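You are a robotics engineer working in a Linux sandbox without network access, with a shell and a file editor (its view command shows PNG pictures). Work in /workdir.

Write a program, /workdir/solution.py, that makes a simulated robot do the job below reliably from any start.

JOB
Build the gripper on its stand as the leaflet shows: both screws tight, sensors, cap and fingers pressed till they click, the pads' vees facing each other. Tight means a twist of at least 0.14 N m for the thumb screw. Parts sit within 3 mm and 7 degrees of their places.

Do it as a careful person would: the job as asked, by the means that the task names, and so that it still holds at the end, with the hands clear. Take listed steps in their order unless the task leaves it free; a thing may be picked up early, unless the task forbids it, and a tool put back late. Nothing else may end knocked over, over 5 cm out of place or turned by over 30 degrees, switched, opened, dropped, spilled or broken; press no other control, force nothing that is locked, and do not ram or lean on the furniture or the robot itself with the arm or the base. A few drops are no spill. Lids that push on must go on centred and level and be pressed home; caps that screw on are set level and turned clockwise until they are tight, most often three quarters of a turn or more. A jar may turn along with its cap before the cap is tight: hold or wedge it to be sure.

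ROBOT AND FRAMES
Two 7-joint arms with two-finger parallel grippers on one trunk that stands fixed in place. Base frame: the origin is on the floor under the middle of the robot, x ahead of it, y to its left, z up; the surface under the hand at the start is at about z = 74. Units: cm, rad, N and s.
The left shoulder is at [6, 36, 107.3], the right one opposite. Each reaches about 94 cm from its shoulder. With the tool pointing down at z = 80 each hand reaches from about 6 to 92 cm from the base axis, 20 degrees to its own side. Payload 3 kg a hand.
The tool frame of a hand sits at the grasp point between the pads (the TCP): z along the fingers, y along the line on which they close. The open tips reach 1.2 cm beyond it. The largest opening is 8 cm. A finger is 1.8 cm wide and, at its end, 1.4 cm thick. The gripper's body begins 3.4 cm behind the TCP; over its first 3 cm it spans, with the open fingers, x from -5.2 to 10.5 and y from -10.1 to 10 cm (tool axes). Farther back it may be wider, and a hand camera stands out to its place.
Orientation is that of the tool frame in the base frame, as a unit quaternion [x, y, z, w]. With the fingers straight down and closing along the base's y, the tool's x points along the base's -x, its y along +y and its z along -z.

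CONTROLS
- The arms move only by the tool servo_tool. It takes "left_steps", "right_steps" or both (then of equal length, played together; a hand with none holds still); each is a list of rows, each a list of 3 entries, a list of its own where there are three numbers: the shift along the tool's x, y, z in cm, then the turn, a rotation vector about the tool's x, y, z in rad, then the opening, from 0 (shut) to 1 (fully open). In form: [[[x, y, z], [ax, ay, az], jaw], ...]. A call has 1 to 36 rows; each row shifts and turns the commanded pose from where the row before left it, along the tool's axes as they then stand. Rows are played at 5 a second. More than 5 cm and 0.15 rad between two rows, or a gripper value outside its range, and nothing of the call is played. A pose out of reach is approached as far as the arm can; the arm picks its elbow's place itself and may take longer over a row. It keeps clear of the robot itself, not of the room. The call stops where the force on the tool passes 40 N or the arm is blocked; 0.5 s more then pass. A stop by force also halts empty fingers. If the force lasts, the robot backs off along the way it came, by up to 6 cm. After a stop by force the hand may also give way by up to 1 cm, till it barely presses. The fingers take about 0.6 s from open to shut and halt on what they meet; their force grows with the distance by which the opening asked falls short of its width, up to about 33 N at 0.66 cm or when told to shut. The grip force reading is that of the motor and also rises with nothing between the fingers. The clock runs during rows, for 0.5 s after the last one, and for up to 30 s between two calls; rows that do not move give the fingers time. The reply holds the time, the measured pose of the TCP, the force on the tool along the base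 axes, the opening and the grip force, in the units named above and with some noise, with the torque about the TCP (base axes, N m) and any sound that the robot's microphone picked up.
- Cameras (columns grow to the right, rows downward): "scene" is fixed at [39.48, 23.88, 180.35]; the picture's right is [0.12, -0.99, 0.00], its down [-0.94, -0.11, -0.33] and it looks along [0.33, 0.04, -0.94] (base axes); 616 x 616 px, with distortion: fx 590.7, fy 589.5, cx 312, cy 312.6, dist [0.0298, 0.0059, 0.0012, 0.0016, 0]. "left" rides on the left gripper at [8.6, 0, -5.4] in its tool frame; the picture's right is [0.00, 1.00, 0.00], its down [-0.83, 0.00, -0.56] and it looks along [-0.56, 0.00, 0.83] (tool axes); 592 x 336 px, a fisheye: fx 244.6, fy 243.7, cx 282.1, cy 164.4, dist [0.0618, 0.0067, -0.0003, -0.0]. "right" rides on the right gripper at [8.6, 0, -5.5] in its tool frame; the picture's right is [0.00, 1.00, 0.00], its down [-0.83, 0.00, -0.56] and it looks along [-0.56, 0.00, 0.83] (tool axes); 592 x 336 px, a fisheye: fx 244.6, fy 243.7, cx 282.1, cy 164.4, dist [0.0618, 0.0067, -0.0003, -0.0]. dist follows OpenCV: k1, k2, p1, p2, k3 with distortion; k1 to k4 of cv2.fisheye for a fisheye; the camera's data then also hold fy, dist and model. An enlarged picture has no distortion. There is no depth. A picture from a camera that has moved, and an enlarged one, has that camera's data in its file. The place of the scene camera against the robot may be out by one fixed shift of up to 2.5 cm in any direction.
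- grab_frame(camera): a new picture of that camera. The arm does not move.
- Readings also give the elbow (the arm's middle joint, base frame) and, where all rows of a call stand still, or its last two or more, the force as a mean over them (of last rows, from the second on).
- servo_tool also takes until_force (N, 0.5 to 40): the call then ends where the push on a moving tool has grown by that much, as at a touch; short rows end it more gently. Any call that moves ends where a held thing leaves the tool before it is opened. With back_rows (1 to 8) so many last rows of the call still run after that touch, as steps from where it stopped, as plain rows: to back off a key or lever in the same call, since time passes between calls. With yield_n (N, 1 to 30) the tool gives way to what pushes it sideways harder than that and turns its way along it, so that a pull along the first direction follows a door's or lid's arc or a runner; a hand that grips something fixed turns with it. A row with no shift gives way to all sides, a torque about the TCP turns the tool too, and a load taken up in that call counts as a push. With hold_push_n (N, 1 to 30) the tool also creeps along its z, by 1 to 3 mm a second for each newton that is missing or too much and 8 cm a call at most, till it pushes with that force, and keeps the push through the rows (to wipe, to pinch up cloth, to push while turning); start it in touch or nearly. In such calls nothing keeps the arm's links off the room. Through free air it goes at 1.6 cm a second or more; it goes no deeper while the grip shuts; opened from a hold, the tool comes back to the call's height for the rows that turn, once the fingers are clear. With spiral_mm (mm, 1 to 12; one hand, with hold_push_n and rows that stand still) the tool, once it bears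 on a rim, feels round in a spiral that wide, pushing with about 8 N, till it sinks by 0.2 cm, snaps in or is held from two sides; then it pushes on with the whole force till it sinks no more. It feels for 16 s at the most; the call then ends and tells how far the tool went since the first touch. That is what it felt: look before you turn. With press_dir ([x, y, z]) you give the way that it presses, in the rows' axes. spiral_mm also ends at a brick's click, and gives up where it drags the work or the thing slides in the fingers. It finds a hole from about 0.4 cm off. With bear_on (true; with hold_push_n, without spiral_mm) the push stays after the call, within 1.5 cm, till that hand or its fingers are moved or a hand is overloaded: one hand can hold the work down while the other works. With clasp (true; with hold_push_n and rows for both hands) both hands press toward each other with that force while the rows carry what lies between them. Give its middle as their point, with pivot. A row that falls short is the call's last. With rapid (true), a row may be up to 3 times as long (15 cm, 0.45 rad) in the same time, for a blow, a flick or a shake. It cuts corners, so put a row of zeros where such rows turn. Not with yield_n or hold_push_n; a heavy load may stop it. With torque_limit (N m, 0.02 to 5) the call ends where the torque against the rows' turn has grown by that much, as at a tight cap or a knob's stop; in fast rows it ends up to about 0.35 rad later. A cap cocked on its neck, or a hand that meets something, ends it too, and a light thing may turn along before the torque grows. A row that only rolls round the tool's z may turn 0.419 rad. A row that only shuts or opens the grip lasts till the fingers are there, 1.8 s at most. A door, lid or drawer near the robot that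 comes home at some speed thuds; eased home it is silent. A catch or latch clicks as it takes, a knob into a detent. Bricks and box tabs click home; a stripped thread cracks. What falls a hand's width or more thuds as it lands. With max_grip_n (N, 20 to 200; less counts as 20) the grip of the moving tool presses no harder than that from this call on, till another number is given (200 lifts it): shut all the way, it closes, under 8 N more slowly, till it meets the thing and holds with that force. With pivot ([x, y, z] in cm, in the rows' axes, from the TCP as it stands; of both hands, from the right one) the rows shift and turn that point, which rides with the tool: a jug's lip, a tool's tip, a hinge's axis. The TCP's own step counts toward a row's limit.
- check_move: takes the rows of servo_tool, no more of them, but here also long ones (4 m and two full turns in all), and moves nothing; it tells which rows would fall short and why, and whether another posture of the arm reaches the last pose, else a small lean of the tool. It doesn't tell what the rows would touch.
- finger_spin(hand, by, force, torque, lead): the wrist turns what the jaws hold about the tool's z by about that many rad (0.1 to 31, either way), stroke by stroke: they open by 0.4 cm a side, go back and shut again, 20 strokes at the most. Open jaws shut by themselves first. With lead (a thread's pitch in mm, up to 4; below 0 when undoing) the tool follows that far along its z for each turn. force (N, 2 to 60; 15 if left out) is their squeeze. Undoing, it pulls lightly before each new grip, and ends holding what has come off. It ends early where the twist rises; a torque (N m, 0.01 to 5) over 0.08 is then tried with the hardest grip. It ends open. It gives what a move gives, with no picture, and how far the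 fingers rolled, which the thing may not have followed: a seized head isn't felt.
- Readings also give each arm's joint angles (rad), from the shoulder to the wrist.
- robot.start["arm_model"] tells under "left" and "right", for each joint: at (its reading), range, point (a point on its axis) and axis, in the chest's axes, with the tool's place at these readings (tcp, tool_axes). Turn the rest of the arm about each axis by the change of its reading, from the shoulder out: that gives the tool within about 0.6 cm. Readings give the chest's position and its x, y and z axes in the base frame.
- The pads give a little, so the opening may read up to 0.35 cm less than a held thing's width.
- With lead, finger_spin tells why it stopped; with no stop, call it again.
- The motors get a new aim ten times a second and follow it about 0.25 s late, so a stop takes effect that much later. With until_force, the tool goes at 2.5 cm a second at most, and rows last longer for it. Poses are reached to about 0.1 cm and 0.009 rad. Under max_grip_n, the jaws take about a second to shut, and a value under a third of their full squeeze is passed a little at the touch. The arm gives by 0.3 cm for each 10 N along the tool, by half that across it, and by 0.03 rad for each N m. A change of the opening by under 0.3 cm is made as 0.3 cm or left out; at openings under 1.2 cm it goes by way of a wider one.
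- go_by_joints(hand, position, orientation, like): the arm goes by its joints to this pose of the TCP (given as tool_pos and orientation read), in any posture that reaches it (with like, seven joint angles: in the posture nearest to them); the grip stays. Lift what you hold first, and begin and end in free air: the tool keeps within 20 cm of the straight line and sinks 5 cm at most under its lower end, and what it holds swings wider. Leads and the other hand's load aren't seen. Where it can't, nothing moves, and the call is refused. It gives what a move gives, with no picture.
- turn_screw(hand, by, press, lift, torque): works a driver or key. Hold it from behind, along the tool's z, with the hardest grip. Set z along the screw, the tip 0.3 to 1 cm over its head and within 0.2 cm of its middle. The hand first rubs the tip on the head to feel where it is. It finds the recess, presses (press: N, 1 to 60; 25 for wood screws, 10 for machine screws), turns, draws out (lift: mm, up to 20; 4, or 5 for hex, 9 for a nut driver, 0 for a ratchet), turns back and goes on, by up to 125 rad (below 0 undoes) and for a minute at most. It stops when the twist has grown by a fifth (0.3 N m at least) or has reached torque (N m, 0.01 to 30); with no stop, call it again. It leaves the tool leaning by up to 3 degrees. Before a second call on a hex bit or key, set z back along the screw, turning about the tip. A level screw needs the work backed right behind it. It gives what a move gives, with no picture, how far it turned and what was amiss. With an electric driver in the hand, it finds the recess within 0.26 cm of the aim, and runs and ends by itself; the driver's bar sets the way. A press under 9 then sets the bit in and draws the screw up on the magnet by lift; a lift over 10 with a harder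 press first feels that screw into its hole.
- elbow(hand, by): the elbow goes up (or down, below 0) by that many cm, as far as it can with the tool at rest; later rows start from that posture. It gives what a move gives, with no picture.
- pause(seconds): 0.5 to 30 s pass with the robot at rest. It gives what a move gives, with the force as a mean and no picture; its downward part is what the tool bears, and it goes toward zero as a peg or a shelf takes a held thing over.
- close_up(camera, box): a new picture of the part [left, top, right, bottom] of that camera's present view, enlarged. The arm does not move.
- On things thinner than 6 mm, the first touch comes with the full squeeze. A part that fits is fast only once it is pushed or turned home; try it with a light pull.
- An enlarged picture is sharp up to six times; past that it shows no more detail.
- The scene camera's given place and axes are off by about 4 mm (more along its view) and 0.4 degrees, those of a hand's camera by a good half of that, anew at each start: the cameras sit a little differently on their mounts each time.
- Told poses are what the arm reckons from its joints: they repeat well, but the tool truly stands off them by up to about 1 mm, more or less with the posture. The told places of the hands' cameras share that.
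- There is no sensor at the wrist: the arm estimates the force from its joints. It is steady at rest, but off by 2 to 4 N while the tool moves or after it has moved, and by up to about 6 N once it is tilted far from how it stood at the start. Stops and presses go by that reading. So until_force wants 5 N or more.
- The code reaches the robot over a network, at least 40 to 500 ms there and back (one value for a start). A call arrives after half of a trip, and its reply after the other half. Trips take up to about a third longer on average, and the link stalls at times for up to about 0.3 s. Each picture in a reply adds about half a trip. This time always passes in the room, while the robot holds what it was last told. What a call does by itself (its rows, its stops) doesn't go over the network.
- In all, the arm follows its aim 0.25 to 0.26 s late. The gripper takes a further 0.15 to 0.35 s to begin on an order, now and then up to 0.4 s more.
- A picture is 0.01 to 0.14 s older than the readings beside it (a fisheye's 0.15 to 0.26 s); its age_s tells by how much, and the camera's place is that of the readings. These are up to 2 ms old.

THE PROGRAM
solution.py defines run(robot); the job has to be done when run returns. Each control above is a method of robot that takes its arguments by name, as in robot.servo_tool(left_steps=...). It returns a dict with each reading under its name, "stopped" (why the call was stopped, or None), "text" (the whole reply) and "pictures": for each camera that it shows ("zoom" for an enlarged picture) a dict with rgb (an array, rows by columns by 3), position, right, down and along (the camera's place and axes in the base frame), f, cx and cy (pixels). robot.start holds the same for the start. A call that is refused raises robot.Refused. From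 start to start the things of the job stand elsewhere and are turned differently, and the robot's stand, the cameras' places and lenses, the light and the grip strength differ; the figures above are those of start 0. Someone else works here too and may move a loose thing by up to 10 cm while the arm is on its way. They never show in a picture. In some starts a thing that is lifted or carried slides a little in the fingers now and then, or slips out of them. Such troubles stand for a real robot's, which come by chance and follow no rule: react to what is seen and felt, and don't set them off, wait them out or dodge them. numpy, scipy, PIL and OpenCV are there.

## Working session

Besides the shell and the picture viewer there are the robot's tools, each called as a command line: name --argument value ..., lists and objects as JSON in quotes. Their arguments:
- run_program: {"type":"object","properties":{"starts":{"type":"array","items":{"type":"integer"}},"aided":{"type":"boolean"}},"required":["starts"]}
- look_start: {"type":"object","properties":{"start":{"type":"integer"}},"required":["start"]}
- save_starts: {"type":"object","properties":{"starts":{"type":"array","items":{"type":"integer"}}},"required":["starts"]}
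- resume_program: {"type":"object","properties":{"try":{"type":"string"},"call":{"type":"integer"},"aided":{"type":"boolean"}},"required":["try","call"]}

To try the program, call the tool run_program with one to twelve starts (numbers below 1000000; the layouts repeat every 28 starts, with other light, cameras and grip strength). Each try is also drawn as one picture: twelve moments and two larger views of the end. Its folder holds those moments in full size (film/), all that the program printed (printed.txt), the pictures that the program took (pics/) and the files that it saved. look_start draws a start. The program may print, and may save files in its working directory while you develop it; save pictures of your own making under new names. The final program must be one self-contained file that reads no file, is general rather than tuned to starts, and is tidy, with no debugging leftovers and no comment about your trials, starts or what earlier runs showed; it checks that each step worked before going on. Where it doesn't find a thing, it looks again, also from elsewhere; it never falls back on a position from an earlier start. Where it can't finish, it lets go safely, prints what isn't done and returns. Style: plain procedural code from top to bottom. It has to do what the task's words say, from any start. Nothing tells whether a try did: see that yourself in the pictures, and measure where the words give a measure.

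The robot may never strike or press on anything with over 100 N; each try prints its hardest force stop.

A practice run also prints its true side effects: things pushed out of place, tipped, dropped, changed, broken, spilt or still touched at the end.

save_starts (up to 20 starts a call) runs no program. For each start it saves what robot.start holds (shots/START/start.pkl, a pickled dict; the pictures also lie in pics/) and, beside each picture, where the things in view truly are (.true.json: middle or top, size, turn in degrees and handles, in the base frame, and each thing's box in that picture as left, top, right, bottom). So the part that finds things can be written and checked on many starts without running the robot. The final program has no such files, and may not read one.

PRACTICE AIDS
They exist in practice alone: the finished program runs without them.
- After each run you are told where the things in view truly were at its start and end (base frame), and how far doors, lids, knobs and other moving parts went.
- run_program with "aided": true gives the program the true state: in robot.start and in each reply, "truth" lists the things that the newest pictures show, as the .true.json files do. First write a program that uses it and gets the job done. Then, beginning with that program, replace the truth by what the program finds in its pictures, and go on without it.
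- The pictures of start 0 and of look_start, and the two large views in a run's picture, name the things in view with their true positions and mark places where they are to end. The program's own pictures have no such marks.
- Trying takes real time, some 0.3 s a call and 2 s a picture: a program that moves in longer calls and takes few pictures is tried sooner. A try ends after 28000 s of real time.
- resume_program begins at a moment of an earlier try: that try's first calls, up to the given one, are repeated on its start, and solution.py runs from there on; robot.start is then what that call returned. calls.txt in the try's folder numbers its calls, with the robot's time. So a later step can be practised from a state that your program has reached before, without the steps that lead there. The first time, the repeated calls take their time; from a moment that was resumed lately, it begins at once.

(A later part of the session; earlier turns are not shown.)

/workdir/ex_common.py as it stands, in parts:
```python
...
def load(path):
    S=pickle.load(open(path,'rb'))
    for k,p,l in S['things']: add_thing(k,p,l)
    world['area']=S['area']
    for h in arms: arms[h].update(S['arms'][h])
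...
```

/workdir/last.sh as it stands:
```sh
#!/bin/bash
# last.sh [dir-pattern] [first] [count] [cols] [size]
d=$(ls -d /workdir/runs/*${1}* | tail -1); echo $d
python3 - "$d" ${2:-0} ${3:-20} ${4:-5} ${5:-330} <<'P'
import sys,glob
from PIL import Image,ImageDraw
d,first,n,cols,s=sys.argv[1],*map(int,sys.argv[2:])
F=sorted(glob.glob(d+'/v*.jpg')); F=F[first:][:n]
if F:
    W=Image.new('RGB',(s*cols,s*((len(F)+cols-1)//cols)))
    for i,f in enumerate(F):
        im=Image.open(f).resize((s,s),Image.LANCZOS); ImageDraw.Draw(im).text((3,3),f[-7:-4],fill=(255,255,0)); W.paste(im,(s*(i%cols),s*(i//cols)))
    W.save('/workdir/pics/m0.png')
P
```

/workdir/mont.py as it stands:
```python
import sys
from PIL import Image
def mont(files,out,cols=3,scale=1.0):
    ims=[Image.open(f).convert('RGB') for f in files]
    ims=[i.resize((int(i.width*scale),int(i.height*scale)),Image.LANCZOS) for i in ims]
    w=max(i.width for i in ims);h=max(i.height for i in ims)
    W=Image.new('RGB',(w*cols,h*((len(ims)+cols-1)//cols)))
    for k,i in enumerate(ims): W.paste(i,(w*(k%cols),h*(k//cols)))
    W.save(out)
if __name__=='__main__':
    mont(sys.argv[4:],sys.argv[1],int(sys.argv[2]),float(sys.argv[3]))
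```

run_program --starts '[0,1,2,3]'

```text
start 0: the program ran to its end; ended at 712 s after 265 calls; force stops 0; side effects: none; picture: runs/020_start0/film.png
truly, at the start (base frame, cm): gripper housing middle [81.6, 56.0, 76.4], turned -125.0 degrees; steel piston middle [78.2, 12.5, 75.8], turned 32.0 degrees; brass bush middle [71.6, 36.9, 74.5], turned -73.0 degrees; red wedge middle [81.0, 19.4, 74.6], turned 98.0 degrees; base jaw middle [74.3, 6.9, 75.6], turned -61.0 degrees; orange vee pad middle [59.2, -7.1, 74.9], turned 48.0 degrees; base jaw middle [81.9, -2.9, 75.6], turned 73.0 degrees; orange vee pad middle [55.9, -13.7, 74.9], turned -59.0 degrees; cover plate middle [65.5, 51.6, 74.2], turned -71.0 degrees; blue finger middle [60.1, 13.1, 74.9], turned -140.0 degrees; blue finger middle [73.3, -14.1, 74.9], turned -70.0 degrees; thumb screw middle [80.4, 38.2, 74.7], turned 122.0 degrees; yellow sensor middle [57.5, 27.2, 74.6], turned 30.0 degrees; thumb screw middle [64.5, 18.2, 74.8], turned -64.0 degrees; yellow sensor middle [80.4, 6.8, 74.6], turned 68.0 degrees; grease cap middle [66.7, -11.0, 77.0], turned -90.0 degrees
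truly, at the end (base frame, cm): gripper housing middle [72.0, 25.0, 79.4], turned 90.0 degrees; steel piston middle [72.0, 25.1, 79.9], turned -146.0 degrees; brass bush middle [72.0, 25.1, 79.9], turned -157.0 degrees; red wedge middle [72.0, 25.3, 81.1], turned 90.0 degrees; base jaw middle [72.0, 21.9, 82.1], turned 90.0 degrees; orange vee pad middle [59.2, -7.1, 74.9], turned 48.0 degrees; base jaw middle [81.9, -2.9, 75.6], turned 73.0 degrees; orange vee pad middle [55.9, -13.7, 74.9], turned -59.0 degrees; cover plate middle [65.5, 51.6, 74.2], turned -71.0 degrees; blue finger middle [60.1, 13.1, 74.9], turned -140.0 degrees; blue finger middle [73.3, -14.1, 74.9], turned -70.0 degrees; thumb screw middle [80.4, 38.2, 74.7], turned 122.0 degrees; yellow sensor middle [57.5, 27.2, 74.6], turned 30.0 degrees; thumb screw middle [64.5, 18.2, 74.8], turned -64.0 degrees; yellow sensor middle [80.4, 6.8, 74.6], turned 68.0 degrees; grease cap middle [66.7, -11.0, 77.0], turned -90.0 degrees
iral [0.2  0.   1.59] [-1.2  2.5  6.5] ['the left tool went since the first touch: [0.17, 0.08, 0.01]']
Setback: the bush does not go in
  gone bush -0.07
  missing ['jaw']
bush left (0, 0.7, 'y', 0, 0)
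  look bush 0.76 [ 0.02 -0.02  0.04]
  at part [0.01 0.03 0.01] False
  width 2.30 2.36
  in hand [ 0.03 -0.05  0.01] [-0.04  0.01 -0.  ] (0.87 0.59)
  refit housing [-0.02 -0.02 -0.01] 0.01 0.72 308.91
  entry [-0.01  0.01  2.8 ]
  down [-0.02  0.04  0.64] [-0.1 -0.4  1.8] []
moving the wedge left (0, 1.0, 'y', 0, 22) [75.5 -2.5]
  look wedge 0.85 [-0.04 -0.08 -0.02]
  at part [-0.02 -0.03 -0.05] False
  width 2.37 2.40
wedge left (0, 1.0, 'y', 0, 0)
  look wedge 0.93 [0.16 0.03 0.  ]
  at part [ 0.05 -0.03  0.03] False
  width 2.37 2.40
  in hand [ 0.   -0.04  0.04] [-0.    3.16 -0.3 ] (0.80 0.54)
  refit housing [-0.06 -0.   -0.  ] 0.09 0.83 192.27
  entry [0.04 0.03 1.76]
  down [-0.01 -0.1   0.76] [-1.8 -0.9  1.5] []
jaw left (0, 2.8, 'x', 0, 0)
  look jaw 0.53 [ 0.07  0.09 -0.  ]
  at part [ 0.02 -0.03 -0.03] False
  width 0.96 1.00
  in hand [ 0.04 -0.07 -0.04] [-0.52  0.27 -0.27] (0.52 0.43)
  refit housing [0.05 0.01 0.  ] 0.02 0.79 206.86
  entry [0.06 0.01 1.78]
  down [ 0.1  -0.01  1.3 ] [-2.3  0.2 -1. ] ['stopped in row 3 (left hand): FORCE']
  spiral [-0.17 -0.32 -0.1 ] [-1.3 -0.5 -1.1] ['the left tool went since the first touch: [-0.2, -0.27, -1.38]', 'stopped in row 4 (left hand): it sank and bears again, or is held from two sides']
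Setback: no jaw is to be seen
  missing []
moving the jaw right (0, 0.8, 'y', 180, 137) [58.76  1.18]
  look jaw 0.02 [-2.14 -1.29  0.  ]
Setback: the jaw is not where it was
  gone jaw 0.17
  missing []
moving the jaw right (0, 0.8, 'y', 180, 137) [58.76  1.18]
  look jaw 0.04 [ 0.39  0.21 -0.  ]
Setback: the jaw is not where it was
  gone jaw 0.09
  missing []
moving the jaw right (0, 0.8, 'y', 180, 137) [58.76  1.18]
  look jaw 0.11 [-1.94 -1.03 -0.  ]
Setback: the jaw is not where it was
  gone jaw 0.15
  missing []
moving the jaw right (0, 0.8, 'y', 180, 137) [58.76  1.18]
  look jaw 0.04 [ 0.34  0.21 -0.  ]
Setback: the jaw is not where it was
  gone jaw 0.15
  missing []
Setback: the jaw cannot be taken
  missing []
Setback: the jaw cannot be taken
  missing []
Setback: the jaw cannot be taken
  missing []
Setback: the jaw cannot be taken
  missing []
Setback: the jaw cannot be taken
  missing []
Setback: the jaw cannot be taken
  missing []
Setback: the jaw cannot be taken
Not finished: too many setbacks

start 1: the program ran to its end; ended at 676 s after 182 calls; force stops 0; side effects: none; picture: runs/020_start1/film.png
truly, at the start (base frame, cm): gripper housing middle [79.7, 35.1, 76.4], turned 114.0 degrees; steel piston middle [70.7, 43.9, 75.8], turned 44.0 degrees; brass bush middle [60.9, 21.5, 74.5], turned -83.0 degrees; red wedge middle [88.2, 23.5, 74.6], turned -122.0 degrees; base jaw middle [64.1, 6.8, 75.6], turned -56.0 degrees; orange vee pad middle [62.2, -2.9, 74.9], turned -139.0 degrees; base jaw middle [63.3, 14.6, 75.6], turned 165.0 degrees; orange vee pad middle [65.1, -7.8, 74.9], turned 123.0 degrees; cover plate middle [82.0, 49.9, 74.2], turned -76.0 degrees; blue finger middle [69.8, 18.2, 74.9], turned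 102.0 degrees; blue finger middle [80.2, -5.2, 74.9], turned -37.0 degrees; thumb screw middle [69.1, 25.3, 74.7], turned 43.0 degrees; yellow sensor middle [78.9, -16.4, 74.6], turned -89.0 degrees; thumb screw middle [80.4, 28.4, 74.7], turned 134.0 degrees; yellow sensor middle [62.0, -24.2, 74.6], turned -92.0 degrees; grease cap middle [71.7, -21.0, 77.0], turned -90.0 degrees
truly, at the end (base frame, cm): gripper housing middle [77.0, 15.0, 79.4], turned 89.0 degrees; steel piston middle [77.0, 15.0, 79.8], turned -143.0 degrees; brass bush middle [77.0, 15.0, 79.9], turned -159.0 degrees; red wedge middle [77.0, 15.0, 81.0], turned -91.0 degrees; base jaw middle [76.9, 12.1, 82.0], turned -91.0 degrees; orange vee pad middle [62.2, -2.9, 74.9], turned -139.0 degrees; base jaw middle [77.1, 17.9, 82.0], turned 89.0 degrees; orange vee pad middle [65.1, -7.8, 74.9], turned 123.0 degrees; cover plate middle [77.0, 15.0, 82.0], turned 89.0 degrees; blue finger middle [69.8, 18.2, 74.9], turned 102.0 degrees; blue finger middle [80.2, -5.2, 74.9], turned -37.0 degrees; thumb screw middle [79.0, 10.7, 83.0], turned 39.0 degrees; yellow sensor middle [78.9, -16.4, 74.6], turned -89.0 degrees; thumb screw middle [80.4, 28.4, 74.8], turned 132.0 degrees; yellow sensor middle [62.0, -24.2, 74.6], turned -92.0 degrees; grease cap middle [71.7, -21.0, 77.0], turned -90.0 degrees
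 [-0.02  0.02  0.01] False
  width 2.37 2.40
  in hand [-0.05  0.04 -0.  ] [-0.11 -0.2   0.16] (0.84 0.39)
  refit housing [0.05 0.04 0.  ] 0.15 0.89 177.48
  entry [-0.02 -0.01  1.76]
  down [ 0.02 -0.04  0.76] [-0.4 -0.1  1.1] []
jaw left (0, 2.8, 'x', 180, 0)
  look jaw 0.82 [ 0.05  0.14 -0.07]
  at part [ 0.03 -0.02  0.02] False
  width 0.93 1.00
  in hand [-0.02 -0.01  0.  ] [ 0.07  0.26 -0.11] (0.84 0.84)
  refit housing [-0.01  0.07  0.01] -0.05 0.88 198.11
  entry [ 0.04 -0.05  1.89]
  down [ 0.01  0.03 -0.04] [2.3 0.3 0.6] ['stopped in row 7 (left hand): FORCE']
jaw left (0, 2.8, 'y', 0, 0)
  look jaw 0.83 [-0.    0.07 -0.04]
  at part [-0.02  0.04 -0.03] False
  width 0.93 1.00
  in hand [-0.02  0.01 -0.01] [ 0.    0.42 -0.04] (0.80 0.80)
  refit housing [ 0.01 -0.07 -0.03] 0.06 0.84 200.84
  entry [ 0.   -0.04  1.8 ]
  down [0.02 0.02 0.02] [-0.2 -0.1  1.2] ['stopped in row 6 (left hand): FORCE']
cover left (-4, 0.3, 'y', 0, 0)
  look cover 0.82 [ 0.06  0.09 -0.01]
  at part [-0.03  0.02 -0.07] False
  width 5.58 5.60
  in hand [-0.02  0.03  0.24] [-0.22  3.63 -0.29] (0.91 0.91)
  refit housing [0.01 0.01 0.  ] -0.00 0.90 155.50
  entry [0.07 0.04 2.4 ]
  down [0.03 0.01 0.01] [0.7 1.4 0.1] ['stopped in row 8 (left hand): FORCE']
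screw left (0, 3.35, 'y', 0, 80)
  look screw 0.55 [ 0.03 -0.13 -0.04]
screw left (0, 3.35, 'y', 0, 80)
  look screw 0.53 [ 0.01 -0.01 -0.03]
  at part [-0.08 -0.03 -0.  ] False
  width 1.68 1.82
Setback: the screw slipped out of the fingers
  missing []
moving the screw left (0, 3.35, 'y', 0, -80) [63.58 32.5 ]
  look screw 0.51 [-0.03  0.01 -0.04]
  at part [-0.01  0.02 -0.01] False
  width 1.68 1.82
Setback: the screw slipped out of the fingers
  missing []
moving the screw left (0, 3.35, 'y', 0, -80) [63.58 32.5 ]
  look screw 0.53 [-0.11 -0.04 -0.03]
  at part [ 0.02 -0.01  0.  ] False
  width 1.65 1.82
screw left (0, 3.35, 'y', 0, 60)
  look screw 0.53 [ 0.02 -0.38 -0.02]
  at part [-0.01 -0.    0.  ] False
  width 1.65 1.82
  in hand [-0.17  0.01  0.22] [0.05 0.85 0.09] (0.88 0.48)
  refit cover [-0.1   0.05  0.  ] -0.10 0.98 55.80
  entry [-0.    0.01  1.53]
  down [-0.01  0.01  0.62] [-0.5  1.7 -0.3] []
  spin [-0.02  0.   -0.23] ['fingers rolled: 18.5', 'strokes: 7']
  spin [-0.04 -0.04 -0.54] ['fingers rolled: 15.708', 'strokes: 6']
  spin [-0.09 -0.12 -0.43] ['fingers rolled: 15.708', 'strokes: 6']
  spin [-0.01 -0.1  -0.31] ['fingers rolled: 15.708', 'strokes: 6']
Not finished: the screw does not get tight

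start 2: the program crashed; ended at 413 s after 187 calls; force stops 0; side effects: none; picture: runs/020_start2/film.png
truly, at the start (base frame, cm): gripper housing middle [73.6, 35.1, 76.4], turned -84.0 degrees; steel piston middle [65.2, 22.7, 75.8], turned 76.0 degrees; brass bush middle [84.9, 26.1, 74.5], turned -102.0 degrees; red wedge middle [88.8, 41.5, 74.6], turned 82.0 degrees; base jaw middle [86.1, 1.1, 75.6], turned -112.0 degrees; orange vee pad middle [78.3, -14.6, 74.9], turned 73.0 degrees; base jaw middle [63.1, -4.5, 75.6], turned 33.0 degrees; orange vee pad middle [60.9, -15.4, 74.9], turned 31.0 degrees; cover plate middle [64.6, 48.6, 74.2], turned -88.0 degrees; blue finger middle [65.8, 6.2, 74.9], turned -153.0 degrees; blue finger middle [64.8, 16.4, 74.9], turned -111.0 degrees; thumb screw middle [83.2, -20.4, 74.7], turned -168.0 degrees; yellow sensor middle [65.5, -26.7, 74.6], turned -119.0 degrees; thumb screw middle [87.3, 5.1, 74.8], turned -167.0 degrees; yellow sensor middle [59.9, -23.7, 74.6], turned 85.0 degrees; grease cap middle [71.7, -21.0, 77.0], turned -90.0 degrees
truly, at the end (base frame, cm): gripper housing middle [77.0, 15.0, 79.4], turned 90.0 degrees; steel piston middle [76.9, 15.1, 79.8], turned -32.0 degrees; brass bush middle [76.9, 15.0, 79.9], turned -1.0 degrees; red wedge middle [88.2, 38.3, 74.6], turned 81.0 degrees; base jaw middle [86.1, 1.1, 75.6], turned -112.0 degrees; orange vee pad middle [78.3, -14.6, 74.9], turned 73.0 degrees; base jaw middle [63.1, -4.5, 75.6], turned 33.0 degrees; orange vee pad middle [60.9, -15.4, 74.9], turned 31.0 degrees; cover plate middle [64.6, 48.6, 74.2], turned -88.0 degrees; blue finger middle [65.8, 6.2, 74.9], turned -153.0 degrees; blue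 finger middle [64.8, 16.4, 74.9], turned -111.0 degrees; thumb screw middle [83.2, -20.4, 74.7], turned -168.0 degrees; yellow sensor middle [65.5, -26.7, 74.6], turned -119.0 degrees; thumb screw middle [87.3, 5.1, 74.8], turned -167.0 degrees; yellow sensor middle [59.9, -23.7, 74.6], turned 85.0 degrees; grease cap middle [71.7, -21.0, 77.0], turned -90.0 degrees
t should be
  missing []
moving the wedge left (0, 0.4, 'x', 0, 14) [78.  37.5]
  look wedge 0.87 [ 0.01  0.05 -0.02]
  at part [-0.1  -0.05 -0.04] False
  width 2.35 3.10
Setback: the wedge is not in the fingers as it should be
  missing []
moving the wedge left (0, 0.4, 'x', 0, -14) [78.  37.5]
  look wedge 0.89 [0.13 0.03 0.03]
  at part [-0.02  0.11  0.04] False
  width 2.30 3.10
Setback: the wedge is not in the fingers as it should be
  missing []
moving the wedge left (0, 0.4, 'x', 0, 14) [78.  37.5]
  look wedge 0.87 [-0.04  0.09 -0.02]
  at part [ 0.06  0.01 -0.02] False
  width 2.32 3.10
Setback: the wedge is not in the fingers as it should be
  gone wedge 0.31
  missing []
moving the wedge left (0, 0.4, 'x', 0, -14) [78.  37.5]
  look wedge 0.88 [0.14 0.07 0.06]
  at part [ 0.04 -0.04 -0.06] False
  width 2.24 3.10
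Setback: the wedge is not in the fingers as it should be
  gone wedge 0.29
  missing []
moving the wedge left (0, 0.4, 'x', 0, -14) [78.  37.5]
  look wedge 0.88 [0.14 0.1  0.06]
  at part [ 0.05  0.   -0.04] False
  width 2.21 3.10
Setback: the wedge is not in the fingers as it should be
  missing []
moving the wedge left (0, 0.4, 'x', 0, -14) [78.  37.5]
  look wedge 0.88 [0.12 0.1  0.03]
  at part [ 0.02 -0.1   0.01] False
  width 2.24 3.10
Setback: the wedge is not in the fingers as it should be
  missing []
moving the wedge left (0, 0.4, 'x', 0, -14) [78.  37.5]
  look wedge 0.89 [0.13 0.05 0.01]
  at part [-0.02  0.09 -0.02] False
  width 2.30 3.10
Setback: the wedge is not in the fingers as it should be
  missing []
moving the wedge left (0, 0.4, 'x', 0, -14) [78.  37.5]
  look wedge 0.89 [0.11 0.07 0.03]
  at part [-0.01 -0.05  0.03] False
  width 2.27 3.10
Setback: the wedge is not in the fingers as it should be
Not finished: too many setbacks
Traceback (most recent call last):
  File "solution.py", line 1562, in run
    park(hand)
    ~~~~^^^^^^
  File "solution.py", line 588, in park
    travel(hand, place)
    ~~~~~~^^^^^^^^^^^^^
  File "solution.py", line 582, in travel
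    raise Setback("the %s hand did not get through (%s)" % (hand, reply["stopped"]))
<run_path>.Setback: the left hand did not get through (stopped in row 3 (left hand): the held thing left the tool; the commanded pose is now the measured one)

start 3: the program ran to its end; ended at 363 s after 149 calls; force stops 0; side effects: none; picture: runs/020_start3/film.png
truly, at the start (base frame, cm): gripper housing middle [58.5, 19.0, 76.4], turned 82.0 degrees; steel piston middle [67.7, 23.9, 75.8], turned -62.0 degrees; brass bush middle [74.2, 24.9, 74.5], turned -154.0 degrees; red wedge middle [67.1, 28.4, 74.6], turned 5.0 degrees; base jaw middle [74.1, -26.9, 75.6], turned 104.0 degrees; orange vee pad middle [63.5, 1.5, 74.9], turned -154.0 degrees; base jaw middle [74.1, -5.2, 75.6], turned 58.0 degrees; orange vee pad middle [57.1, -29.1, 74.9], turned -22.0 degrees; cover plate middle [71.4, 45.5, 75.4], turned -72.0 degrees; blue finger middle [81.1, 18.0, 74.9], turned 99.0 degrees; blue finger middle [86.7, -22.7, 74.9], turned -54.0 degrees; thumb screw middle [81.0, -7.4, 74.8], turned -150.0 degrees; yellow sensor middle [68.2, -34.4, 74.6], turned 5.0 degrees; thumb screw middle [61.8, -24.0, 74.8], turned -57.0 degrees; yellow sensor middle [60.2, 8.4, 74.6], turned 124.0 degrees; grease cap middle [66.7, -26.0, 77.0], turned -90.0 degrees
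truly, at the end (base frame, cm): gripper housing middle [72.0, 10.0, 79.4], turned -90.0 degrees; steel piston middle [71.9, 10.0, 79.8], turned 59.0 degrees; brass bush middle [71.9, 10.0, 79.9], turned -6.0 degrees; red wedge middle [71.9, 10.0, 81.0], turned -90.0 degrees; base jaw middle [72.0, 7.0, 82.0], turned -90.0 degrees; orange vee pad middle [63.5, 1.5, 74.9], turned -154.0 degrees; base jaw middle [72.0, 12.9, 82.0], turned 90.0 degrees; orange vee pad middle [57.1, -29.1, 74.9], turned -22.0 degrees; cover plate middle [72.0, 9.9, 82.0], turned 90.0 degrees; blue finger middle [81.1, 18.0, 74.9], turned 99.0 degrees; blue finger middle [86.7, -22.7, 74.9], turned -54.0 degrees; thumb screw middle [69.1, -4.8, 74.8], turned 158.0 degrees; yellow sensor middle [68.2, -34.4, 74.6], turned 5.0 degrees; thumb screw middle [61.8, -24.0, 74.8], turned -57.0 degrees; yellow sensor middle [60.2, 8.4, 74.6], turned 124.0 degrees; grease cap middle [66.7, -26.0, 77.0], turned -90.0 degrees
he first touch: [0.0, 0.21, -0.19]']
bush left (0, 0.7, 'y', 0, 0)
  look bush 0.81 [-0.12  0.28  0.04]
  at part [-0.07 -0.    0.05] False
  width 2.27 2.36
  in hand [-0.11  0.11  0.08] [ 0.14 -0.11  0.  ] (0.89 0.50)
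  refit housing [0.04 0.06 0.  ] 0.18 0.76 286.42
  entry [-0.01 -0.01  2.76]
  down [ 0.   -0.02  0.9 ] [-1.3 -1.9  2.3] ['stopped in row 7 (left hand): FORCE']
  spiral [-0.23 -0.06  0.63] [ 1.4 -1.7  0.1] ['the left tool went since the first touch: [-0.26, -0.04, -0.25]', 'stopped in row 4 (left hand): it sank and bears again, or is held from two sides']
wedge left (0, 1.0, 'y', 0, 0)
  look wedge 0.93 [ 0.02  0.28 -0.01]
  at part [ 0.01  0.01 -0.06] False
  width 2.38 2.40
  in hand [-0.05  0.03  0.  ] [-0.02  3.57  0.31] (0.81 0.37)
  refit housing [ 0.02 -0.06  0.03] 0.33 0.83 171.66
  entry [ 0.01 -0.04  1.84]
  down [-0.11  0.02  0.72] [-1.4 -2.7  3.3] []
jaw right (0, 2.8, 'y', 0, 0)
  look jaw 0.84 [ 0.15 -0.02  0.02]
  at part [ 0.   -0.05 -0.02] False
  width 0.94 1.00
  in hand [ 0.08  0.06 -0.04] [0.08 0.72 0.26] (0.82 0.82)
  refit housing [-0.11  0.19  0.05] -0.01 0.79 208.78
  entry [0.03 0.07 1.88]
  down [ 0.04 -0.01  0.02] [-0.6 -0.9  3.6] []
jaw left (0, 2.8, 'y', 0, 0)
  look jaw 0.79 [ 0.13 -0.13  0.01]
  at part [ 0.02 -0.02  0.06] False
  width 0.94 1.00
  in hand [-0.08  0.05  0.16] [ 0.1  -1.65  0.02] (0.80 0.82)
  refit housing [ 0.12 -0.16 -0.02] -0.03 0.82 203.83
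  entry [0.04 0.   1.78]
  down [ 0.06 -0.    0.02] [-0.9 -1.6  1.5] ['stopped in row 6 (left hand): FORCE']
cover left (0, 0.3, 'y', 0, 0)
  look cover 0.81 [-0.19  0.25  0.05]
  at part [-0.   -0.07  0.  ] False
  width 5.58 5.60
  in hand [-0.06  0.05 -0.04] [-0.06 -0.6  -0.03] (0.88 0.88)
  refit housing [ 0.  0. -0.] -0.04 0.87 133.52
  entry [0.07 0.04 2.34]
  down [ 0.01 -0.08 -0.04] [-0.5 -1.6  1.6] []
moving the screw right (0, 1.95, 'z', 0, -90) [75.6  -8.08]
  look screw 0.62 [ 0.26 -0.02 -0.  ]
  at part [-0.01  0.06 -0.17] True
  width 3.82 3.90
screw right (0, 3.35, 'y', 0, 60)
  look screw 0.52 [0.17 0.26 0.03]
  at part [-0.04  0.1  -0.02] False
  width 1.66 1.82
  in hand [-0.28  0.04 -0.  ] [ 0.42 -1.15  0.71] (0.97 0.43)
  refit cover [-0.04  0.09 -0.  ] -0.06 0.49 24.93
  entry [-0.02 -0.03  1.64]
  down [-0.   -0.02  0.74] [ 0.4 -2.7 -1.3] ['stopped in row 4 (right hand): FORCE']
  spin [0.05 0.02 0.  ] ['fingers rolled: 0.0', 'strokes: 0', 'stopped: the jaws are shut, and hold nothing']
Not finished: the screw does not get tight
```

```bash
cd /workdir && head -48 runs/020_start0/printed.txt | cut -c1-170; ./last.sh 020_start0 0 24 6 280
```

```text
  missing ['jaw']
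housing left (0, 3.9, 'y', 0, 0)
  look housing 0.72 [-0.03  0.01  0.09]
  at part [0.01 0.08 0.04] False
  width 5.60 5.60
  in hand [ 0.1   0.01 -0.03] [-0.15  0.19  0.04] (0.80 0.80)
  refit stand [ 0.04 -0.01 -0.  ] 0.16 0.80 96.73
  entry [-0.02  0.06  1.28]
  down [-0.01  0.02  0.17] [-2.9  1.2 -3.2] ['stopped in row 5 (left hand): FORCE']
piston left (0, 3.1, 'y', 0, 0)
  look piston 0.61 [ 0.12  0.01 -0.01]
  at part [0.01 0.01 0.05] False
  width 0.90 1.00
  in hand [-0.02 -0.07 -0.01] [0.14 0.99 0.01] (0.74 0.74)
  refit housing [-0.    0.    0.06] -0.11 0.68 346.02
  entry [-0.02  0.01  4.25]
  down [ 0.07 -0.01  1.37] [-1.2 -2.   0.9] ['stopped in row 10 (left hand): FORCE']
  spiral [-0.17  0.2  -0.11] [-2.5  0.3  0.2] ['the left tool went since the first touch: [-0.28, 0.18, -1.45]', 'stopped in row 4 (left hand): it sank and bears again, o
bush left (0, 0.7, 'y', 0, 0)
  look bush 0.83 [ 0.02 -0.08 -0.  ]
  at part [-0.01 -0.01 -0.01] False
  width 2.30 2.36
  in hand [-0.03 -0.04 -0.06] [-0.06 -0.3   0.  ] (0.90 0.58)
  refit housing [-0.02  0.03  0.05] -0.22 0.71 325.41
  entry [ 0.03 -0.06  2.84]
  down [0.06 0.05 2.28] [-1.8 -1.8  0.1] ['stopped in row 4 (left hand): FORCE']
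  spiral [-0.21 -0.01  1.58] [ 1.5 -0.7  0.4] ['the left tool went since the first touch: [-0.23, -0.04, -0.49]', 'stopped in row 4 (left hand): it sank and bears again, 
  in hand [-0.61  0.02  1.  ] [0.02 0.7  0.01] (0.18 0.31)
  refit housing [-0.02  0.06  0.01] 0.10 0.69 328.40
  entry [-0.04 -0.05  2.72]
  down [0.17 0.06 1.51] [-2.3 -0.4 -0.5] ['stopped in row 6 (left hand): FORCE']
  spiral [-0.16 -0.22  1.11] [-1.2 -2.   5.9] ['the left tool went since the first touch: [-0.31, -0.26, -0.34]']
  in hand [-0.52  0.01 -0.33] [-0.02  1.87  0.  ] (0.21 0.49)
  refit housing [ 0.1  -0.03  0.01] 0.05 0.75 293.63
  entry [-0.04  0.09  2.76]
  down [ 0.06 -0.04  1.59] [-0.4 -1.6 -0.6] ['stopped in row 5 (left hand): FORCE']
  spiral [0.2  0.   1.59] [-1.2  2.5  6.5] ['the left tool went since the first touch: [0.17, 0.08, 0.01]']
Setback: the bush does not go in
  gone bush -0.07
  missing ['jaw']
bush left (0, 0.7, 'y', 0, 0)
  look bush 0.76 [ 0.02 -0.02  0.04]
  at part [0.01 0.03 0.01] False
  width 2.30 2.36
  in hand [ 0.03 -0.05  0.01] [-0.04  0.01 -0.  ] (0.87 0.59)
  refit housing [-0.02 -0.02 -0.01] 0.01 0.72 308.91
  entry [-0.01  0.01  2.8 ]
  down [-0.02  0.04  0.64] [-0.1 -0.4  1.8] []
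/workdir/runs/020_start0
```

View /workdir/pics/m0.png

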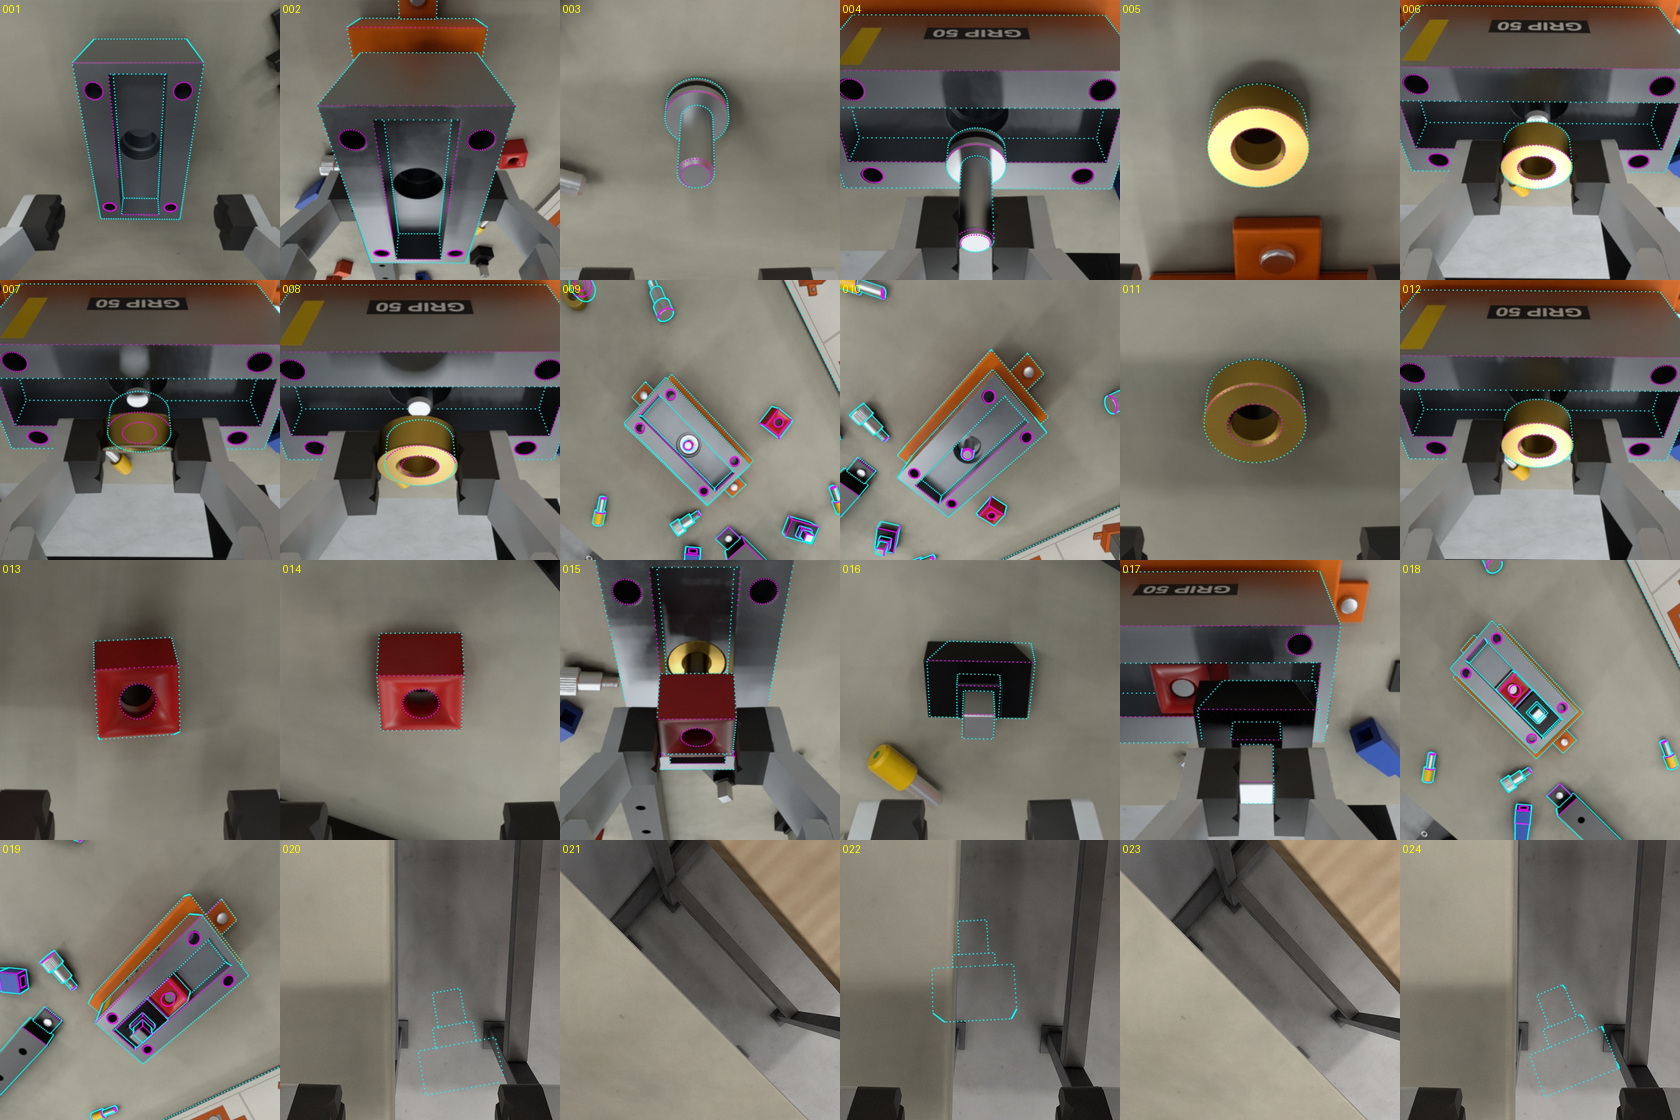

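```bash
cd /workdir && python3 - <<'E'
import json,numpy as np
R=[]
for n in range(28):
    T=json.load(open('shots/%d/pics/000_scene.true.json'%n))['things']
    cap=[t for t in T if 'cap' in t['name']]
    if not cap: continue
    s=np.array(cap[0]['centre'][:2])+[5.3,36]
    P=np.array([t['centre'][:2] for t in T if 'leaflet' not in t['name']])-s
    R.append(np.r_[P.min(0),P.max(0)])
print(np.min(R,0),np.max(R,0))
E
grep -n -i "left the tool" -r runs/020_start1/calls.txt | head; ./last.sh 020_start1 14 12 6 280; python3 mont.py pics/m1.png 6 0.5 runs/020_start1/film/*.png
```

```text
[-19.  -46.9   7.1  26.8] [-13.2 -36.   16.7  43.4]
/workdir/runs/020_start1
```

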